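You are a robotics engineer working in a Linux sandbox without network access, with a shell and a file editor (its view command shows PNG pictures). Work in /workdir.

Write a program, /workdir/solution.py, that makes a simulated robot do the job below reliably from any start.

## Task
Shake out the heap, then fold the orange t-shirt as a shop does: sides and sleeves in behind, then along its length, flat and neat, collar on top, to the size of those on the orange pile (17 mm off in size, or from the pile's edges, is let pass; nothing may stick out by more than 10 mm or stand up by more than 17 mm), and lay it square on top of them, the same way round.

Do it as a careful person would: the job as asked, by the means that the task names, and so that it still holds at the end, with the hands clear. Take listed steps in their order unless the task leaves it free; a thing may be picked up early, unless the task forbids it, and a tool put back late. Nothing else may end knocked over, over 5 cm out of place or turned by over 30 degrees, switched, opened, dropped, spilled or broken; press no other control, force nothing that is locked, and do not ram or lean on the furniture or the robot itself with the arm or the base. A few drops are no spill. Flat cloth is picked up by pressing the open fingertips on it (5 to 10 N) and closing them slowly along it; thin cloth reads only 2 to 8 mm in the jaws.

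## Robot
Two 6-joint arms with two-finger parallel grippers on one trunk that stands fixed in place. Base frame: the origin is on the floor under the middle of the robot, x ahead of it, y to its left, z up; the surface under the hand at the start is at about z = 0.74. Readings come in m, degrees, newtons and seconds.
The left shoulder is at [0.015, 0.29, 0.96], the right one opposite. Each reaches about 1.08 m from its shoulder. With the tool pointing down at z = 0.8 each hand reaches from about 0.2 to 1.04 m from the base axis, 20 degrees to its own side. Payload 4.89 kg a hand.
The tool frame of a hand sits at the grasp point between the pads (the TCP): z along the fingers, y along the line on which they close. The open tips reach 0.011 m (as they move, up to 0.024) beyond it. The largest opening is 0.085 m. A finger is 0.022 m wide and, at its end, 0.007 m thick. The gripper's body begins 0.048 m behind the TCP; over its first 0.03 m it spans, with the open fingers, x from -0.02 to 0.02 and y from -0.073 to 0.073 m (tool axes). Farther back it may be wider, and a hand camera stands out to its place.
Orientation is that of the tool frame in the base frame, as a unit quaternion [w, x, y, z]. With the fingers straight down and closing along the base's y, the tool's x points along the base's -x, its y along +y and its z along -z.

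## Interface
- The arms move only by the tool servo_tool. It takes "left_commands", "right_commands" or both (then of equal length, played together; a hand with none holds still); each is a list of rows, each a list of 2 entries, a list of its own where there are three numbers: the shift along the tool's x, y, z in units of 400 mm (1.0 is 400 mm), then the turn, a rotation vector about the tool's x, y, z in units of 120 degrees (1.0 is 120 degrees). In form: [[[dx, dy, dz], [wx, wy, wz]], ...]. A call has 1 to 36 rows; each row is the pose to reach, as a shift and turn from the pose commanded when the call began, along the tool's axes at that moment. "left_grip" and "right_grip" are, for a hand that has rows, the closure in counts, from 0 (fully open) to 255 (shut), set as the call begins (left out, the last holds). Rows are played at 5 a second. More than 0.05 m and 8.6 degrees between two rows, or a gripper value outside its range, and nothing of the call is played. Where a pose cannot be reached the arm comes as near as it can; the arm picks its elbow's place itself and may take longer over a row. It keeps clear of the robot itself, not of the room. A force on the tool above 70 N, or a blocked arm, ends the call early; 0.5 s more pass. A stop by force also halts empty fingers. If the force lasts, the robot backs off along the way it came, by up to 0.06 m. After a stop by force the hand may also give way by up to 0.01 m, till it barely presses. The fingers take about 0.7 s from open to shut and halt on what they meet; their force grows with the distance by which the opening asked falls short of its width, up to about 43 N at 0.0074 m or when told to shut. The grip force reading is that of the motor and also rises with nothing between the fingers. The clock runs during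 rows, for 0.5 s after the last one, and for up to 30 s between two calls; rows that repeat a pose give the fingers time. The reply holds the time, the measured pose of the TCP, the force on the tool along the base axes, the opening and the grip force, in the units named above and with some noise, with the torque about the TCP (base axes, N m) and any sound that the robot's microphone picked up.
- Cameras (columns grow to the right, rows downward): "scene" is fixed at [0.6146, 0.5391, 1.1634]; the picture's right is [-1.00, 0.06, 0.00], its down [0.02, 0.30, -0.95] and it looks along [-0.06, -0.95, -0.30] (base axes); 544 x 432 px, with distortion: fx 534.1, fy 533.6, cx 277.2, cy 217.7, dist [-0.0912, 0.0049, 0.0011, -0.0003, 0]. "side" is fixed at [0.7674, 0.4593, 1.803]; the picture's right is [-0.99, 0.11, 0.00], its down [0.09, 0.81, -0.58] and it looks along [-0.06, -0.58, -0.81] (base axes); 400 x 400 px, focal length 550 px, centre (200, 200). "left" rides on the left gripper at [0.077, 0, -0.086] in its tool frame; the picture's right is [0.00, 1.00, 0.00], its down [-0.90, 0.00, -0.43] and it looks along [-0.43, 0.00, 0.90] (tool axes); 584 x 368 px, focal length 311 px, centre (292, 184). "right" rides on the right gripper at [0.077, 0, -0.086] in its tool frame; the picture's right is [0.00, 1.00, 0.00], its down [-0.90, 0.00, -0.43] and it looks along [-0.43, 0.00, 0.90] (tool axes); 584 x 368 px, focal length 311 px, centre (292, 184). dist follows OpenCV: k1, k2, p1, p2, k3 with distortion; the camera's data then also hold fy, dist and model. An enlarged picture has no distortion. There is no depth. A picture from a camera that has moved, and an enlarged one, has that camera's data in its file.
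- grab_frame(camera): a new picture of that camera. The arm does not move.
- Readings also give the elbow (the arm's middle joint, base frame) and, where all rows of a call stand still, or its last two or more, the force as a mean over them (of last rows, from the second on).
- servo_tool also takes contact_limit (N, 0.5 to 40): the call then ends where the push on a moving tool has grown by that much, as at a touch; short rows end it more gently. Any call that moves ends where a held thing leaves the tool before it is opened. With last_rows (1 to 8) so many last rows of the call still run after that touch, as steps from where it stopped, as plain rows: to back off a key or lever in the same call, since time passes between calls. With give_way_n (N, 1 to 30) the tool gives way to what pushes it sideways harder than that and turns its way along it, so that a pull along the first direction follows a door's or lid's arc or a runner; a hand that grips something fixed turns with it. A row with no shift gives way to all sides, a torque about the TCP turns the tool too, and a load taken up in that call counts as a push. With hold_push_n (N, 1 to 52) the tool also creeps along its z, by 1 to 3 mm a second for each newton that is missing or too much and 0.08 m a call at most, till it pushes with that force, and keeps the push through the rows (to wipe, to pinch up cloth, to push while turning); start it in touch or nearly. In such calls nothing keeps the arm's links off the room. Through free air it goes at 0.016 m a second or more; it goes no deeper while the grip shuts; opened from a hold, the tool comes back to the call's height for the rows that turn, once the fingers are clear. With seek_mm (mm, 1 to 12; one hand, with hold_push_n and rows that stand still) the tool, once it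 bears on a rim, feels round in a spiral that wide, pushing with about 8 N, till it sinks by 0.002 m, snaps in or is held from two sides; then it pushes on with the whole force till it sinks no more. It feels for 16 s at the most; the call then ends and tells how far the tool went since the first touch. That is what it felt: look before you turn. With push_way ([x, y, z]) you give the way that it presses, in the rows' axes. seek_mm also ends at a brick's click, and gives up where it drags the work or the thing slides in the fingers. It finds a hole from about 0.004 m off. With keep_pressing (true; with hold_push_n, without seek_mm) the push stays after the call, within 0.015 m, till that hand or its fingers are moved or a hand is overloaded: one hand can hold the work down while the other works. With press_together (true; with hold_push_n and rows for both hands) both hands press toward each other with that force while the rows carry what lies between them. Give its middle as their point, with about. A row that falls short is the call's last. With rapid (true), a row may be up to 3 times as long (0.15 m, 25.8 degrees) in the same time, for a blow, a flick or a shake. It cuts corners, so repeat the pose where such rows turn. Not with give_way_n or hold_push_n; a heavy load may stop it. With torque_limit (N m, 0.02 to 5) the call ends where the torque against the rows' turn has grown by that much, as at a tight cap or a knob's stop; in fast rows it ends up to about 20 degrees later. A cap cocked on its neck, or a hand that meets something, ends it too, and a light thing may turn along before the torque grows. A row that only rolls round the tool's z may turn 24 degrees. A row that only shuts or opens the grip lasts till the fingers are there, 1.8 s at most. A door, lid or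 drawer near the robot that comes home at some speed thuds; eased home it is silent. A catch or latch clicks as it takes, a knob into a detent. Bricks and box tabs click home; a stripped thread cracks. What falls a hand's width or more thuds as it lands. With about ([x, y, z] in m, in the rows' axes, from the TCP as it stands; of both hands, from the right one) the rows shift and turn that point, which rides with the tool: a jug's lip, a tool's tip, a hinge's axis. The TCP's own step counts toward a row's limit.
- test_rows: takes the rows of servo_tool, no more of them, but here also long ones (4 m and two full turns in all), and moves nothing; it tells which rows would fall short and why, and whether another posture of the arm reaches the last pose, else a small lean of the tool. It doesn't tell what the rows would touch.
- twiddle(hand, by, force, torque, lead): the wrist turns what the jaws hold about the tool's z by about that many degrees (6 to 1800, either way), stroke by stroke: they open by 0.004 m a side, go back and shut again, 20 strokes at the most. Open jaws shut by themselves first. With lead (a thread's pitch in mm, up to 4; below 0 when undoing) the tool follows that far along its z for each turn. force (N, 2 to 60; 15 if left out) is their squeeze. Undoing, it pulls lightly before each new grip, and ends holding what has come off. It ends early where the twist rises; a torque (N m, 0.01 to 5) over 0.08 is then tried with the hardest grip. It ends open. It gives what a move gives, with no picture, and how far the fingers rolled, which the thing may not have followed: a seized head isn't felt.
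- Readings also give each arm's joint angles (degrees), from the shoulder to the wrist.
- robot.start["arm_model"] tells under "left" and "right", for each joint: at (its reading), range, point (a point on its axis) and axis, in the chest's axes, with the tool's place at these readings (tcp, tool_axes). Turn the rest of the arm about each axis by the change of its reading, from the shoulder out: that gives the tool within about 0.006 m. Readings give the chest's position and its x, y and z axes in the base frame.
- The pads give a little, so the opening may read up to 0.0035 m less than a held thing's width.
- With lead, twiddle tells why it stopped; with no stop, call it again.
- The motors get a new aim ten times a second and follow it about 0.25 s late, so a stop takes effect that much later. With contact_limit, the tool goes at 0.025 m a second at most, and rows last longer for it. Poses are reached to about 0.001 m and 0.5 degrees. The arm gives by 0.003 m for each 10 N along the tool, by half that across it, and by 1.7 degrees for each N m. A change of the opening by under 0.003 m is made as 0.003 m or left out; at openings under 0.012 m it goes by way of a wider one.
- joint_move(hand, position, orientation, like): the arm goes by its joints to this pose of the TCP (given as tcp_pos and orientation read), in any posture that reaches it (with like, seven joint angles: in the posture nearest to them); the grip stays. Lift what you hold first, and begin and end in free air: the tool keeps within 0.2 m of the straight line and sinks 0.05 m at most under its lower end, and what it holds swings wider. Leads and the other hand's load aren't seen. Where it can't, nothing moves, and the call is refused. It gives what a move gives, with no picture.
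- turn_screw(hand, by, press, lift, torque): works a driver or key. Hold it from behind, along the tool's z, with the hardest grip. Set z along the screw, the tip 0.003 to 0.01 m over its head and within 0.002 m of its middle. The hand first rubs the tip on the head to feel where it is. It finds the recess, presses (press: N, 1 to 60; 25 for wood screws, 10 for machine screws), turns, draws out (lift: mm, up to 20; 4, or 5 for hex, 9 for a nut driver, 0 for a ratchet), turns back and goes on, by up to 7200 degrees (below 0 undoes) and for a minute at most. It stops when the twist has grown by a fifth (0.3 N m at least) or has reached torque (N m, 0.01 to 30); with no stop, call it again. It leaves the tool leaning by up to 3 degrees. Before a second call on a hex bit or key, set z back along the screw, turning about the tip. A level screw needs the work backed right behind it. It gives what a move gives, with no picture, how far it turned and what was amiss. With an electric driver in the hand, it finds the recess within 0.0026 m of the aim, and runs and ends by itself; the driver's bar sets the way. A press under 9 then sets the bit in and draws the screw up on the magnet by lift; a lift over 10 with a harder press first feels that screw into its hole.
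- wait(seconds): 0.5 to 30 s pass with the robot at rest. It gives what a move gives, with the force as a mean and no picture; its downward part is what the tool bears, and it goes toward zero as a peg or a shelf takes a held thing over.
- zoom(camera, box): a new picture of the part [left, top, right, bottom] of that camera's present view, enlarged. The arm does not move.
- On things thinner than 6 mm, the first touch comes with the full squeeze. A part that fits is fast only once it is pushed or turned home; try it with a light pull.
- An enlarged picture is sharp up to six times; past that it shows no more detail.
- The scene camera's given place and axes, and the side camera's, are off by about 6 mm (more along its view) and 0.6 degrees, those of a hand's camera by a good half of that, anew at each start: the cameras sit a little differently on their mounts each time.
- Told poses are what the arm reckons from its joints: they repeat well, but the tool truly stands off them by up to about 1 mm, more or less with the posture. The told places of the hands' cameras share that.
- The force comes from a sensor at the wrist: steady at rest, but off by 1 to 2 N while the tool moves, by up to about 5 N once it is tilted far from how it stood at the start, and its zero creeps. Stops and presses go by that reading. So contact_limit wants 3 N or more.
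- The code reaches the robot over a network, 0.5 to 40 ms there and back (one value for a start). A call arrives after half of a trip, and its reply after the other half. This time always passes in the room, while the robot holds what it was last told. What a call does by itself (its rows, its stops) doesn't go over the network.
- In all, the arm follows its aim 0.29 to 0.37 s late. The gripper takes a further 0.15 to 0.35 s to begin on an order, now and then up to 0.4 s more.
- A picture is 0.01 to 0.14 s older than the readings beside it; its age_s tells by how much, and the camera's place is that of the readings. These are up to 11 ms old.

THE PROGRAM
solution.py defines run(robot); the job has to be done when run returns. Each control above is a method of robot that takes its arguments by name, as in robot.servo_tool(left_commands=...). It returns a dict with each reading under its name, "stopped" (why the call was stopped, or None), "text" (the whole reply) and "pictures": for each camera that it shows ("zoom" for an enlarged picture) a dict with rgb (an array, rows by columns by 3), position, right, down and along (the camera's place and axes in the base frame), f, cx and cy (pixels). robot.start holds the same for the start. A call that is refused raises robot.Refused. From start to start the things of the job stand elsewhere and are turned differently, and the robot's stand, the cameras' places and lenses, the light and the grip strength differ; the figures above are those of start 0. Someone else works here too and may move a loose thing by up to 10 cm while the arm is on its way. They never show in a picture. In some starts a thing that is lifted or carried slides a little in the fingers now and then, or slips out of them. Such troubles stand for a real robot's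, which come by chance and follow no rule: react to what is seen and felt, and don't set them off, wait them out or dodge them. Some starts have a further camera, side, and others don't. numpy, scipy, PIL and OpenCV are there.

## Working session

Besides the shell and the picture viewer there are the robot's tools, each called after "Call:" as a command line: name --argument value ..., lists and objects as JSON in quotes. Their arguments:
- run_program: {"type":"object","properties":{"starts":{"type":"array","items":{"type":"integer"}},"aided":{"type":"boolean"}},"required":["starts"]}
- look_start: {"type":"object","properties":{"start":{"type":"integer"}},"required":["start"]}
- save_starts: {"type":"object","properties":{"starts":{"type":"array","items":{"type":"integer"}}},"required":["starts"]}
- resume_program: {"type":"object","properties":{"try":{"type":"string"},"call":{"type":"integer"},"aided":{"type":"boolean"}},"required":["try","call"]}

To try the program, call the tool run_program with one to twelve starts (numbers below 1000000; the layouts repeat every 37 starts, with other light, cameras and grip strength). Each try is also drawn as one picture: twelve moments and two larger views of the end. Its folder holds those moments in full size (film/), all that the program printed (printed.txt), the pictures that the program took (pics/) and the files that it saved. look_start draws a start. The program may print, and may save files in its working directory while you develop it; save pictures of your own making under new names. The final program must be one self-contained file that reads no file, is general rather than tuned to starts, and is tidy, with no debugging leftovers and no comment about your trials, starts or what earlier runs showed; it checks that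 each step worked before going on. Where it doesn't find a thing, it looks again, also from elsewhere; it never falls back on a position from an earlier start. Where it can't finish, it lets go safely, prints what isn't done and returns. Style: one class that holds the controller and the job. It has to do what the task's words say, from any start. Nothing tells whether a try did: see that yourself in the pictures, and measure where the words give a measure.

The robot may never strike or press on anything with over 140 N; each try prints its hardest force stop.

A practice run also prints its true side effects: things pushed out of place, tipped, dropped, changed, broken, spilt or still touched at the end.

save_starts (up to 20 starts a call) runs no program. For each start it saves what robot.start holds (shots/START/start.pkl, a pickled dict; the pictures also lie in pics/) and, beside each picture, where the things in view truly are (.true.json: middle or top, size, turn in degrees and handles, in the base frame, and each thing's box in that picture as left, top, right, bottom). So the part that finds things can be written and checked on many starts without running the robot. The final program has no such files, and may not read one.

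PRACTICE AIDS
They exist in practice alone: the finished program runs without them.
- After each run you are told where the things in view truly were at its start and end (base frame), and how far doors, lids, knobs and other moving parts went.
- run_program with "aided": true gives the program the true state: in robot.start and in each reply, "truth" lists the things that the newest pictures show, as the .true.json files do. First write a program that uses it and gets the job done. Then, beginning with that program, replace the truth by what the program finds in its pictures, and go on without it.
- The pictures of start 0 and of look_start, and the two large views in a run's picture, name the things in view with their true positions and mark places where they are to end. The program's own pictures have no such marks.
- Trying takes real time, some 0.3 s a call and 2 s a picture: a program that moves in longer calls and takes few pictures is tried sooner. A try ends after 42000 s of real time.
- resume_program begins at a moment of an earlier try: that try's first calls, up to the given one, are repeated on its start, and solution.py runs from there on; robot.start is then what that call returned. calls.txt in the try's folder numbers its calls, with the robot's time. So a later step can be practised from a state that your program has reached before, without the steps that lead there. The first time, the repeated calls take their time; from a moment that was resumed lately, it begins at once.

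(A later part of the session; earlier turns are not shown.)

View /tmp/a015.png

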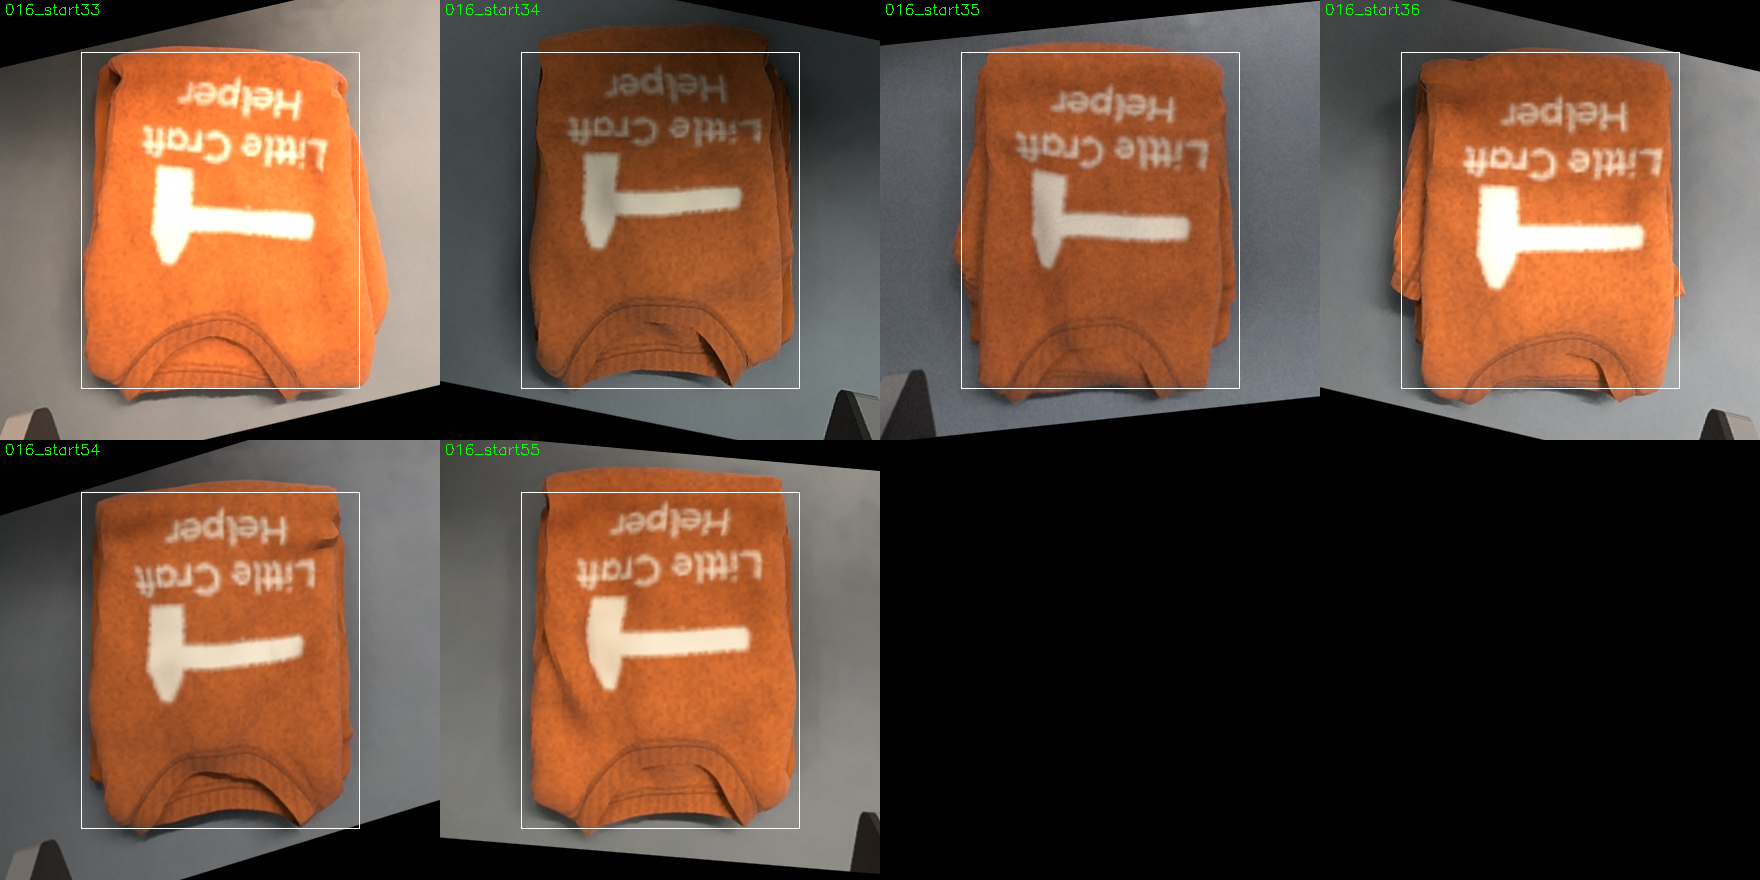

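```bash
cd /workdir; echo $PYTHONPATH; python3 dev/ends4.py '015_*'; cp /tmp/a.png /tmp/a015.png; cat dev/off.py dev/ed.py dev/sb.py
```

```text
015_start15 w [165 169 179 185 187] | -111 118  -95 92 box 231 187 turn -1.3 jut 2 top [33]
015_start18 w [171 180 186 189 194] | -112 113  -107 87 box 228 194 turn -2.6 jut 2 top [31]
015_start19 w [165 176 184 187 189] | -118 105  -86 103 box 219 191 turn 3.0 jut 1 top [34]
015_start20 w [166 174 181 183 180] | -113 107  -91 92 box 222 186 turn -1.1 jut 5 top [35]
015_start21 w [164 180 188 190 193] | -116 112  -98 95 box 227 194 turn -0.1 jut 2 top [33]
015_start22 w [169 176 181 182 185] | -116 114  -94 91 box 230 188 turn -1.0 jut 3 top [32]
015_start23 w [168 170 174 175 171] | -109 119  -86 89 box 227 176 turn 1.0 jut 3 top [31]
015_start24 w [166 174 181 182 181] | -112 116  -85 99 box 224 184 turn 3.9 jut 2 top [33]
015_start25 w [163 174 180 184 180] | -116 101  -95 89 box 218 185 turn -2.6 jut 2 top [36]
015_start27 w [167 175 183 185 190] | -118 113  -89 101 box 231 191 turn 0.6 jut 3 top [34]
015_start28 w [167 173 181 185 190] | -106 125  -104 90 box 234 190 turn -4.5 jut 2 top [32]
"""Helpers to run src/main.py's perception on stored pictures."""
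import sys, pickle, glob, json, numpy as np, cv2, importlib.util
spec = importlib.util.spec_from_file_location('main', '/workdir/src/main.py'); M = importlib.util.module_from_spec(spec); spec.loader.exec_module(M)
class R: start = {}; Refused = Exception
def new(): return M.ShirtFolder(R)
def conv(p):
    if 'axes' in p: return p
    return {'rgb': p['rgb'], 'place': np.array(p['position'], float), 'axes': np.array([p['right'], p['down'], p['along']], float), 'f': p['f'], 'centre': np.array([p['cx'], p['cy']])}
def load(f):
    d = pickle.load(open(f, 'rb')); d['pic'] = conv(d['pic']); return d
S = new()
class View:
    def __init__(s, pic, c, half=0.33, res=0.001, h=0.004):
        s.c, s.half, s.res = np.array(c[:2], float), half, res
        g = S.grid(s.c, half, res)
        px = (S.pixels(pic, g, h) - 0.5).astype(np.float32)
        s.im = cv2.remap(np.ascontiguousarray(pic['rgb'][:, :, ::-1]), px, None, cv2.INTER_LINEAR)
    def q(s, p): return tuple(int(round(v)) for v in ((np.array(p[:2]) - s.c + s.half) / s.res)[::-1])
    def line(s, pts, col=(0, 255, 0), closed=False): cv2.polylines(s.im, [np.array([s.q(p) for p in pts])], closed, col, 1); return s
    def dot(s, p, col=(255, 255, 0), t=None):
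        cv2.circle(s.im, s.q(p), 3, col, -1)
        if t is not None: cv2.putText(s.im, str(t), tuple(np.add(s.q(p), 4).tolist()), 0, 0.45, col)
        return s
    def text(s, t, row=0): cv2.putText(s.im, str(t), (4, 16 + 18 * row), 0, 0.55, (0, 255, 0), 1, cv2.LINE_AA); return s
    def rect(s, b, col=(255, 0, 0)):
        w, a = b['way'], S.across(b['way'])
        return s.line([b['centre'] + i * w * b['length'] / 2 + j * a * b['width'] / 2 for i, j in ((1, 1), (1, -1), (-1, -1), (-1, 1))], col, True)
def sheet(ims, cols, out='/tmp/a.png', h=None):
    ims = [i.im if isinstance(i, View) else i for i in ims]
    h = h or ims[0].shape[0]
    ims = [cv2.resize(i, (int(i.shape[1] * h / i.shape[0]), h), interpolation=cv2.INTER_AREA) for i in ims]
    rows = [np.hstack(ims[i:i + cols]) for i in range(0, len(ims), cols)]
    w = max(r.shape[1] for r in rows)
    cv2.imwrite(out, np.vstack([np.pad(r, ((0, 0), (0, w - r.shape[1]), (0, 0))) for r in rows]))
def tr(d, name='orange t-shirt'): return [t for t in d['truth'] or [] if t['name'] == name]
"""Tiny editing helpers: from ed import *; sub(...); rep(...); done()"""
F='/workdir/src/main.py'; T=[open(F).read()]
def sub(a,b,new):
    s=T[0]; assert s.count(a)==1,(a,s.count(a)); i=s.index(a); j=s.index(b,i+1); T[0]=s[:i]+new+s[j:]
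def rep(a,b):
    assert T[0].count(a)==1,(a,T[0].count(a)); T[0]=T[0].replace(a,b)
def done(): open(F,'w').write(T[0])
import sys; sys.path.insert(0,'/workdir/dev')
from off import *
from fin import prof
import os
ims=[]
for r in sorted(sum((glob.glob('/workdir/runs/'+g) for g in sys.argv[1].split(',')),[])):
    fs=sorted(glob.glob(r+'/*look_*.pkl'),key=lambda f:int(os.path.basename(f).split('_')[0]))
    for i,f in enumerate(fs):
        if 'lookatbundle' not in f or 'foldsides' not in fs[i-1]: continue
        d0=load(fs[i-1]); d=load(f); b=S.box(d0['thing'],np.array([1.,0])); w=b['way']; A=np.array([w,S.across(w)]); k=0.001
        col=[]
        for q,(x0,x1) in ((d0,(-0.24,0.24)),(d,(-0.26,0.04))):
            W=np.stack(np.meshgrid(np.arange(x0,x1,k),np.arange(-0.115,0.115,k),indexing='ij'),-1)@A+b['centre']
            im=cv2.remap(np.ascontiguousarray(q['pic']['rgb'][:,:,::-1]),(S.pixels(q['pic'],W,0.01 if q is d0 else 0.015)-0.5).astype(np.float32),None,cv2.INTER_LINEAR)
            for s in (-83,83): cv2.line(im,(115+s,0),(115+s,999),(255,255,255),1)
            col.append(im)
        im=np.vstack(col); cv2.putText(im,os.path.basename(r)[9:]+' '+os.path.basename(f)[:2],(4,14),0,0.5,(0,255,0)); ims.append(im)
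sheet(ims,8)
```

View /tmp/a015.png

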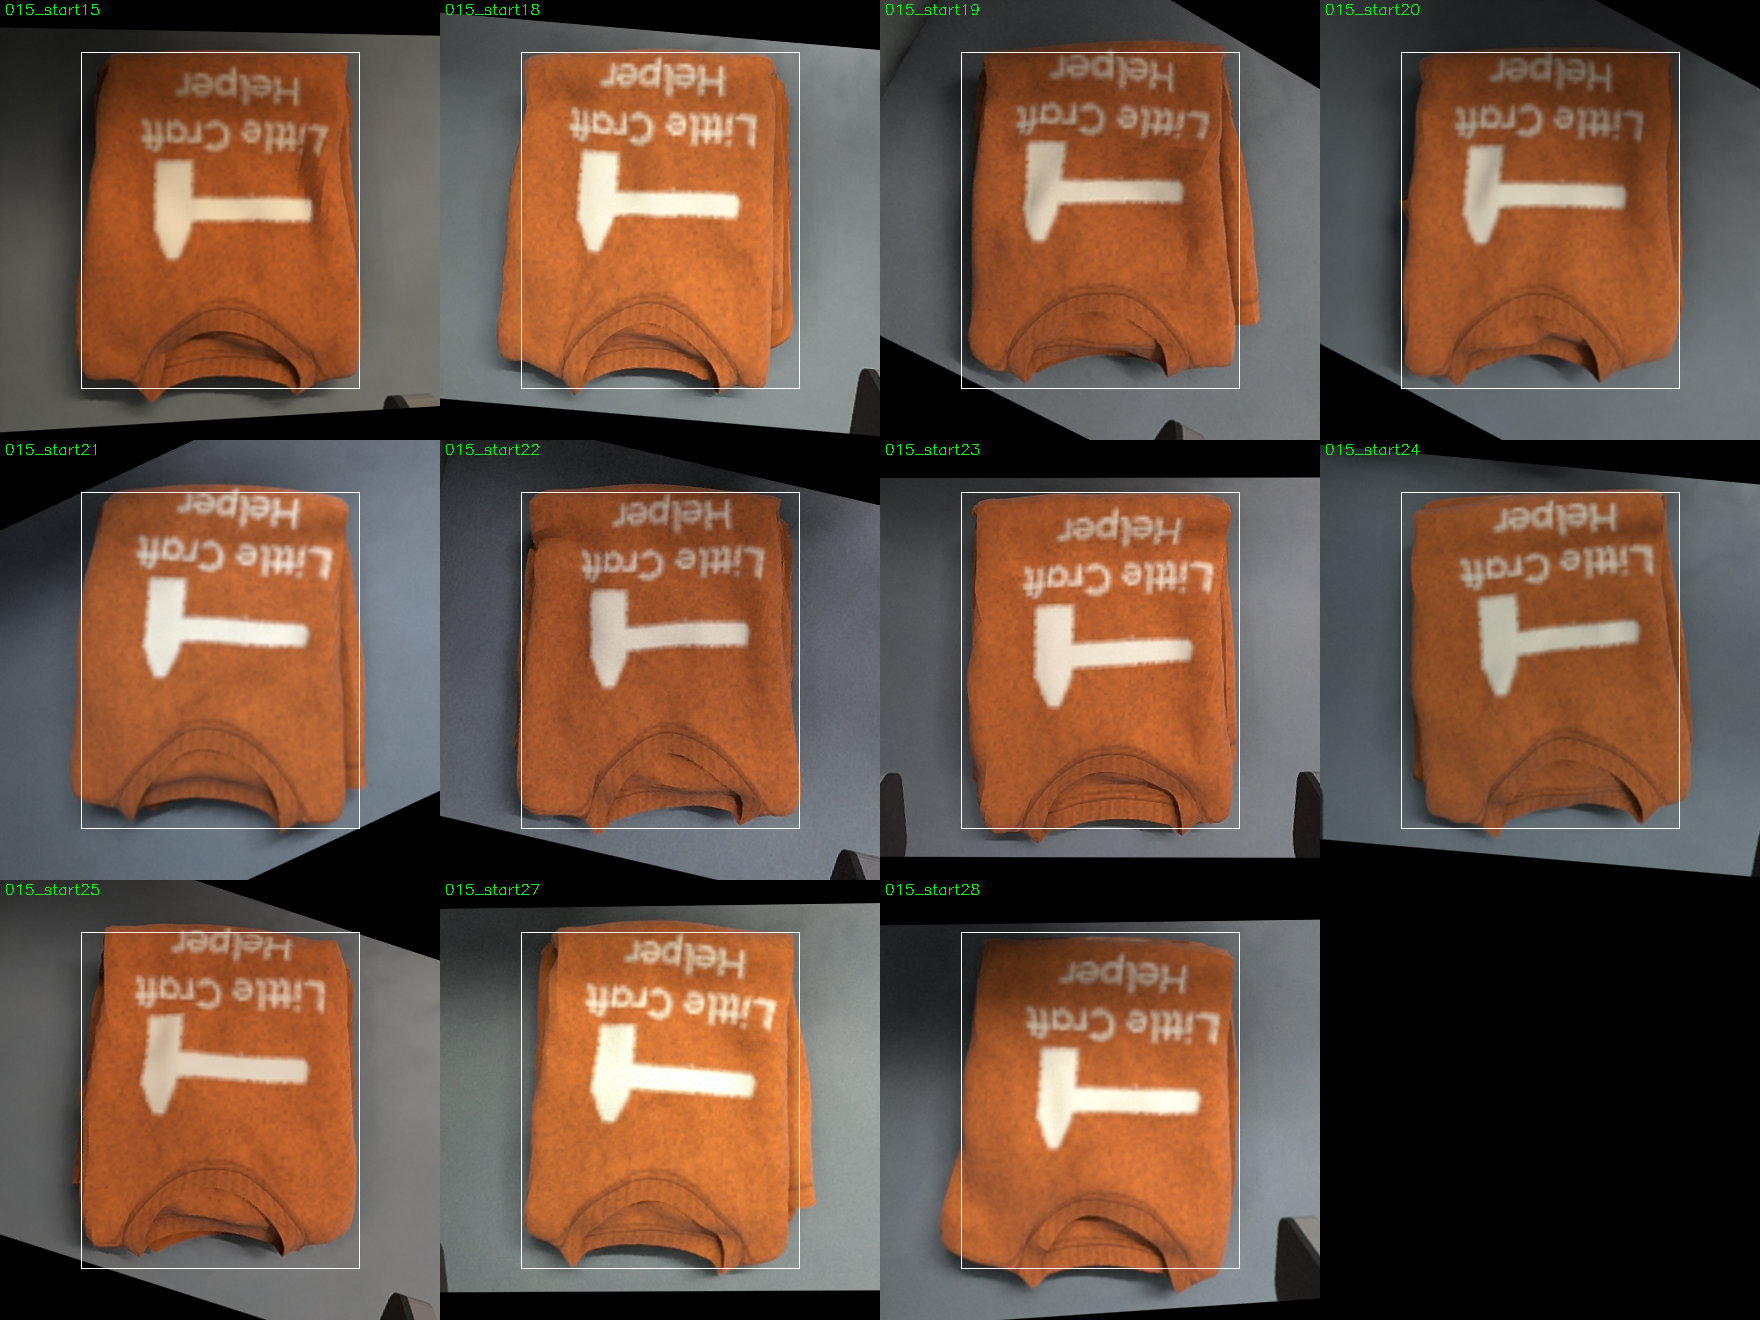

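```bash
cd /workdir; cp src/main.py src/main_016.py; cp src/main_015.py src/main.py; sed -i 's/(d,(-0.26,0.04))/(d,(-0.04,0.26))/' dev/sb.py; python3 dev/sb.py '015_*'; cat dev/sq.py; cat dev/sim.py | head -120
```

```text
import sys; sys.path.insert(0,'/workdir/dev')
from off import *
import os,re
for r in sorted(sum((glob.glob('/workdir/runs/'+g) for g in sys.argv[1].split(',')),[])):
    files=sorted(glob.glob(r+'/*look_*.pkl'),key=lambda f:int(os.path.basename(f).split('_')[0])); b=None
    for f in files:
        d=load(f); t=d['thing']; S.pile=d['pile']
        if t is not None and t['area']<0.06: t=min(S.things(d['pic'],t['height']) or [t],key=lambda q:np.linalg.norm(q['middle']-t['middle']))
        if t is None or 'way' not in (S.pile or {}): continue
        if 'lookatbundle' in f and S.looks_folded(t) and S.off_pile(t['middle'])>0.1:
            b=S.box(t,np.array([-1.,0])); a=S.across(b['way'])*(b['body width']/2-0.018); b['fold']=[S.rim(b['outline'],b['centre']+s*a,-b['way']) for s in (1,-1)]
            print(os.path.basename(r),os.path.basename(f)[:3],'bundle %.0f %.0f body %.0f jut %.0f'%tuple(1e3*np.array([b['length']-S.pile['length'],b['width']-S.pile['width'],b['body width']-S.pile['body width'],b['jut']])))
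        elif b and abs(t['height']-S.pile['top']-0.018)<1e-6:
            s=S.box(t,S.pile['way']); fo=S.laid_fold(s,b)
            print('    ',os.path.basename(f)[:-4],S.lies_square(s,b),'fold',None if fo is None else ((fo+[S.pile['length']/2,0])*1e3).round(),'off %.0f jut %.0f dl %.0f dw %.0f'%tuple(1e3*np.array([S.off_pile(s['outline']).max(),s['jut'],s['length']-S.pile['length'],s['width']-S.pile['width']])),'emblem %.2f'%(s['emblem area']/b['emblem area']))
"""Kinematic robot with a toy cloth and rendered hand pictures: finds code errors and reach trouble offline."""
import sys, os, pickle, json, inspect, numpy as np, cv2
from scipy.spatial.transform import Rotation as Rot
from scipy.ndimage import gaussian_filter
sys.path.insert(0, '/workdir/dev'); import kin, off
from off import S
H = ('left', 'right')
rng = np.random.default_rng(0)
TEX = gaussian_filter(rng.normal(size=(1400, 2000)), 1.5).astype(np.float32); TEX /= TEX.std()
def fill(poly, step=0.001):
    lo = poly.min(0); m = np.zeros(tuple(((poly.max(0) - lo) / step + 2).astype(int)), np.uint8)
    cv2.fillPoly(m, [np.round((poly - lo) / step).astype(np.int32)[:, ::-1].copy()], 1)
    return np.argwhere(m) * step + lo
half = [(0, .16), (.29, .16), (.285, .195), (.31, .21), (.40, .185), (.42, .10), (.44, .045), (.428, .02)]
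SH = fill(np.array(half + [(a, -b) for a, b in half[::-1]]))
PR = ((SH[:, 0] > .21) & (SH[:, 0] < .26) & (np.abs(SH[:, 1]) < .06) & (np.sin(SH[:, 1] * 400) > 0.3)) | ((SH[:, 0] > .298) & (SH[:, 0] < .326) & (np.abs(SH[:, 1]) < .05))
_d = off.load('/workdir/runs/005_start1/06_heapz_right.pkl'); _t = off.tr(_d)[0]
HEAP = min(S.things(_d['pic'], 0.004), key=lambda t: np.linalg.norm(t['middle'] - _t['centre'][:2]))['outline']; HC = np.array(_t['own_corners'] + [_t['neck']])[:, :2]
def rigid(A, B):
    a, b = A.mean(0), B.mean(0); z = ((B - b) @ [1, 1j] * np.conj((A - a) @ [1, 1j])).sum(); t = np.angle(z)
    return lambda P: (P - a) @ np.array([[np.cos(t), np.sin(t)], [-np.sin(t), np.cos(t)]]) + b
WALLS = {0: -0.592, 1: -0.636, 2: -0.592, 3: -0.59, 4: -0.642, 5: -0.594, 6: -0.592, 7: -0.784, 8: -0.792, 9: -0.638, 10: -0.594, 11: -0.592, 12: -0.742, 13: -0.64, 14: -0.59, 15: -0.588, 16: -0.64, 17: -0.694, 18: -0.586, 19: -0.594, 20: -0.686, 21: -0.694, 22: -0.592, 23: -0.69, 24: -0.59, 25: -0.582, 26: -0.79, 27: -0.646, 28: -0.586, 29: -0.592, 30: -0.584, 31: -0.586, 32: -0.646, 33: -0.686, 34: -0.738, 35: -0.588, 36: -0.694}
class Sim:
    class Refused(Exception): pass
    def __init__(s, start=0, quiet=False):
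        s.start = pickle.load(open(f'/workdir/shots/{start}/start.pkl', 'rb'))
        T = json.load(open(f'/workdir/shots/{start}/pics/000_scene.true.json'))['things']
        for c in ('right', 'left', 'side'):
            f = f'/workdir/shots/{start}/pics/000_{c}.true.json'
            if os.path.exists(f): T += json.load(open(f))['things']
        p = max((t for t in T if t['name'].startswith('folded orange')), key=lambda t: t['centre'][2]); h = [t for t in T if t['name'] == 'orange t-shirt'][0]
        s.pc, s.pw = np.array(p['centre'][:2]), S.heading(p['yaw'] + 90); A = np.array([s.pw, S.across(s.pw)])
        hp = [(-.11, .085), (-.1, .09), (.098, .09), (.11, .045), (.1, 0)]
        own = fill(np.array(hp + [(a, -b) for a, b in hp[::-1]])); s.pile = own @ A + s.pc; s.pile_print = (own[:, 0] < -.03) & (own[:, 0] > -.06) & (np.abs(own[:, 1]) < .05)
        s.wall = WALLS.get(start, min(-0.59, s.pile[:, 1].min() - 0.045))
        s.cloth = fill(rigid(HC, np.array(h['own_corners'] + [h['neck']])[:, :2])(HEAP)); s.white = np.zeros(len(s.cloth), bool); s.front = s.white.copy(); s.level = 0.004
        s.st = dict(s.start); s.k = 0; s.notes = []; s.grabbed = None; s.pics = 0
        s.P = {h: (np.array(s.st[h + '_tcp_pos']), Rot.from_quat(np.roll(s.st[h + '_orientation'], -1)).as_matrix()) for h in H}
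        s.err = {h: Rot.from_rotvec(np.random.default_rng(start).normal(size=3) * 0.008) for h in H}
        s.trail = []
    def tip(s, h): return s.P[h][0] + 0.023 * s.P[h][1][:, 2]
    def note(s, *a): s.notes.append(' '.join(map(str, a)))
    def servo_tool(s, rapid=False, **a):
        names = [f.function for f in inspect.stack(0)]; where = '>'.join(n for n in names[::-1] if n not in ('play', 'move', 'wrapped', 'run', 'job', 'servo_tool', '<module>', 'one', 'carry', '__init__', '_launch', '_bootstrap', 'worker', '_Popen', 'start', 'Pool', '_repopulate_pool', '_repopulate_pool_static'))[-50:]
        P0 = dict(s.P); n = len(a.get('left_commands') or a['right_commands']); assert n <= 36; worst = np.full(4, 9.0); s.k += 1
        moving = [h for h in H if h + '_commands' in a]
        if a.get(moving[0] + '_grip') == 255 and a.get('hold_push_n'):
            s.grabbed = {h: s.tip(h)[:2] for h in moving}; s.trail = []; s.who = names; s.R0 = S.unit(s.P['right'][1][:2, 1])
            for h in moving:
                if np.linalg.norm(s.cloth - s.grabbed[h], axis=1).min() > 0.002: s.note('pinch off cloth', where, h)
        elif s.grabbed and a.get(moving[0] + '_grip', 255) < 250: s.drop(); s.grabbed = None
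        for i in range(n):
            for h in moving:
                d, w = a[h + '_commands'][i]
                q = (P0[h][0] + P0[h][1] @ np.array(d) * 0.4, P0[h][1] @ Rot.from_rotvec(np.array(w) * 120, degrees=True).as_matrix())
                k = 3 if rapid else 1
                if np.linalg.norm(q[0] - s.P[h][0]) > 0.05 * k or np.degrees(Rot.from_matrix(q[1].T @ s.P[h][1]).magnitude()) > 8.6 * k: s.note('TOO LONG', where, h, i, np.linalg.norm(q[0] - s.P[h][0]).round(3))
                s.P[h] = q
            s.trail.append({h: s.tip(h) for h in H})
            worst = np.minimum(worst, [*kin.check(s.P['left'], s.P['right']), s.wall_room()])
        if worst.min() < 0.008: s.note('tight', s.k, where, worst.round(3), s.P['left'][0].round(2), s.P['right'][0].round(2))
        s.st = dict(s.st, stopped=None); s.st['time_s'] += 0.2 * n + 0.5
        for h in H:
            s.st[h + '_tcp_pos'] = s.P[h][0].tolist(); s.st[h + '_orientation'] = np.roll(Rot.from_matrix(s.P[h][1]).as_quat(), 1).tolist()
            if h + '_grip' in a: s.st[h + '_opening'] = max(0.004 if s.grabbed else 0.0, 0.085 * (1 - a[h + '_grip'] / 255))
        return s.st
    def wall_room(s):
        t = off.new(); t.state = {'right_tcp_pos': s.P['right'][0], 'right_orientation': np.roll(Rot.from_matrix(s.P['right'][1]).as_quat(), 1)}; t.wall = s.wall
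        return t.arm('right', t.measured_pose('right'))[0]['wall']
    def drop(s):
        a = np.array(list(s.grabbed.values())); b = np.array([s.tip(h)[:2] for h in s.grabbed]); mid = b.mean(0)
        if len(a) == 1:
            R = s.P['right'][1][:2, 1]; way = S.unit(R); a = np.array([a[0], a[0] + s.R0]); b = np.array([b[0], b[0] + S.unit(R)]); mid = b[0]
            s.cloth = rigid(a, b)(s.cloth); s.cloth = s.cloth - 2 * np.outer((s.cloth - mid) @ way, way); s.front = ~s.front; s.cloth = s.cloth - 0.017 * S.unit(s.cloth.mean(0) - mid); s.level = 0.06 if np.linalg.norm(s.cloth.mean(0) - s.pc) < 0.1 else 0.015; return
        way = S.across(S.unit(b[0] - b[1])); way *= np.sign(way @ (mid - (s.trail[-8]['left'] + s.trail[-8]['right'])[:2] / 2))
        if 'shake_out' in s.who:
            A = np.array([way, S.across(way)]); s.cloth = (np.c_[np.where(SH[:, 0] > .31, .62 - SH[:, 0], SH[:, 0]), SH[:, 1]] - [.32, 0]) @ A + mid; s.white = PR.copy(); s.front = SH[:, 0] > .28
        elif 'hang_by_hem' in s.who:
            A = np.array([-way, S.across(way)]); s.cloth = (SH - [.012, 0]) @ A + mid; s.white = PR.copy(); s.front = PR & False
        elif 'fold' in s.who:
            out = S.unit((a - b).mean(0)); s.cloth = s.cloth + 0.024 * out * ('fold_side' not in s.who); m = (a + b).mean(0) / 2 - 0.0075 * out * ('fold_side' in s.who) - 0.011 * out * ('fold_side' not in s.who); r = (s.cloth - m) @ out
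            keep = (0 if 'fold_side' in s.who else 0.0)
            s.cloth = np.where((r > 0)[:, None], s.cloth - 2 * r[:, None] * out, s.cloth) if 'fold_side' in s.who else np.where((r > 0.011)[:, None], s.cloth - (2 * r[:, None] - 0.022) * out, s.cloth)
            if 'fold_side' not in s.who: s.front = r > 0.011; s.level = 0.015
        else:
            s.cloth = rigid(a, b)(s.cloth); s.cloth = s.cloth - 2 * np.outer((s.cloth - mid) @ way, way); s.front = ~s.front; s.cloth = s.cloth - 0.017 * S.unit(s.cloth.mean(0) - mid); s.level = 0.055 if np.linalg.norm(s.cloth.mean(0) - s.pc) < 0.1 else 0.015
    def render(s, hand, box=None):
        tcp, R = s.P[hand]; pos = tcp + R @ [0.077, 0, -0.086]; ax = np.array([[0, 1, 0], [-.903, 0, -.43], [-.43, 0, .903]]); told = ax @ R.T; true = s.err[hand].apply(ax) @ R.T
        f, c, (w, h) = 310.7, np.array([292., 184.]), (584, 368)
        if box is not None:
            k = min(6, 700 / max(box[2] - box[0], box[3] - box[1])); f *= k; c = (c - box[:2]) * k; w, h = int((box[2] - box[0]) * k), int((box[3] - box[1]) * k)
        u, v = np.meshgrid(np.arange(w) + .5, np.arange(h) + .5); rays = np.stack([(u - c[0]) / f, (v - c[1]) / f, np.ones_like(u)], -1) @ true
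        def hit(z): p = pos + rays * ((0.74 + z - pos[2]) / np.minimum(rays[..., 2:], -1e-3)); return p, np.stack([(p[..., 1] + 1) * 1000, p[..., 0] * 1000], -1).astype(np.float32)
        p, uv = hit(0); g = 120 * (1 - 0.1 * np.exp(-((p[..., 1] - s.wall) / 0.003) ** 2)); im = np.repeat(g[..., None], 3, 2)
        for pts, white, z in sorted([(s.pile, s.pile_print, 0.036), (s.cloth, s.white & s.front, s.level)], key=lambda t: t[2]):
            m = np.zeros((2,) + TEX.shape, np.uint8); q = np.clip(np.round((pts + [0, 1]) * 1000).astype(int), 0, np.array(TEX.shape) - 1); m[0][q[:, 0], q[:, 1]] = 1; m[1][q[white, 0], q[white, 1]] = 1
            p, uv = hit(z); a, b = (cv2.remap(cv2.morphologyEx(k, cv2.MORPH_CLOSE, np.ones((3, 3))).astype(np.float32), uv, None, cv2.INTER_LINEAR)[..., None] for k in m)
            col = (np.array([200, 95, 40]) * (1 - b) + 225 * b) * (1 + 0.03 * cv2.remap(TEX, uv, None, cv2.INTER_LINEAR))[..., None]; im = im * (1 - a) + col * a
        s.pics += 1; s.k += 1
        return {'rgb': im.clip(0, 255).astype(np.uint8), 'position': pos, 'right': told[0], 'down': told[1], 'along': told[2], 'f': f, 'cx': c[0], 'cy': c[1]}
    def grab_frame(s, camera): return dict(s.st, pictures={camera: s.render(camera)})
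    def zoom(s, camera, box): return dict(s.st, pictures={'zoom': s.render(camera, box)})
    def wait(s, seconds): return s.st
def one(n):
    off.M.PATIENCE = 330
    import time, traceback; t0 = time.time(); r = Sim(n); s = off.M.ShirtFolder(r)
    bw = s.bundle_way
    def spy(*a):
        p = bw(*a); r.note('lay hands', len(p[0]), 'room %.0f' % (1e3 * min(map(s.room, p))) if len(p[0]) == 2 else '', 'leans', [[int(np.linalg.norm(q[h][4:])) for q in p] for h in p[0]]); return p
    s.bundle_way = spy
    try: s.job(); end = 'ok'
    except RuntimeError as e: end = 'FAIL %s in %s' % (e, [f.name for f in traceback.extract_tb(e.__traceback__)][2:])
    except Exception: end = traceback.format_exc()
    A = np.array([r.pw, S.across(r.pw)]); q = (r.cloth - r.pc) @ A.T
    cal = {h: np.degrees((Rot.from_rotvec(s.camera_turn[h]) * r.err[h].inv()).as_rotvec()[:2]).round(2).tolist() for h in H if s.camera_turn[h] is not None}
    return '\n   '.join(['L%d %s t=%.0f calls=%d pics=%d cpu=%.0f ext %s %s cal %s' % (n, end, r.st['time_s'], r.k, r.pics, time.time() - t0, q.min(0).round(3), q.max(0).round(3), cal)] + r.notes[:8]).replace('\n   lay',' lay')
if __name__ == '__main__':
    from multiprocessing import Pool
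    cv2.setNumThreads(1)
    L = [int(a) for a in sys.argv[1:]] or range(37)
```

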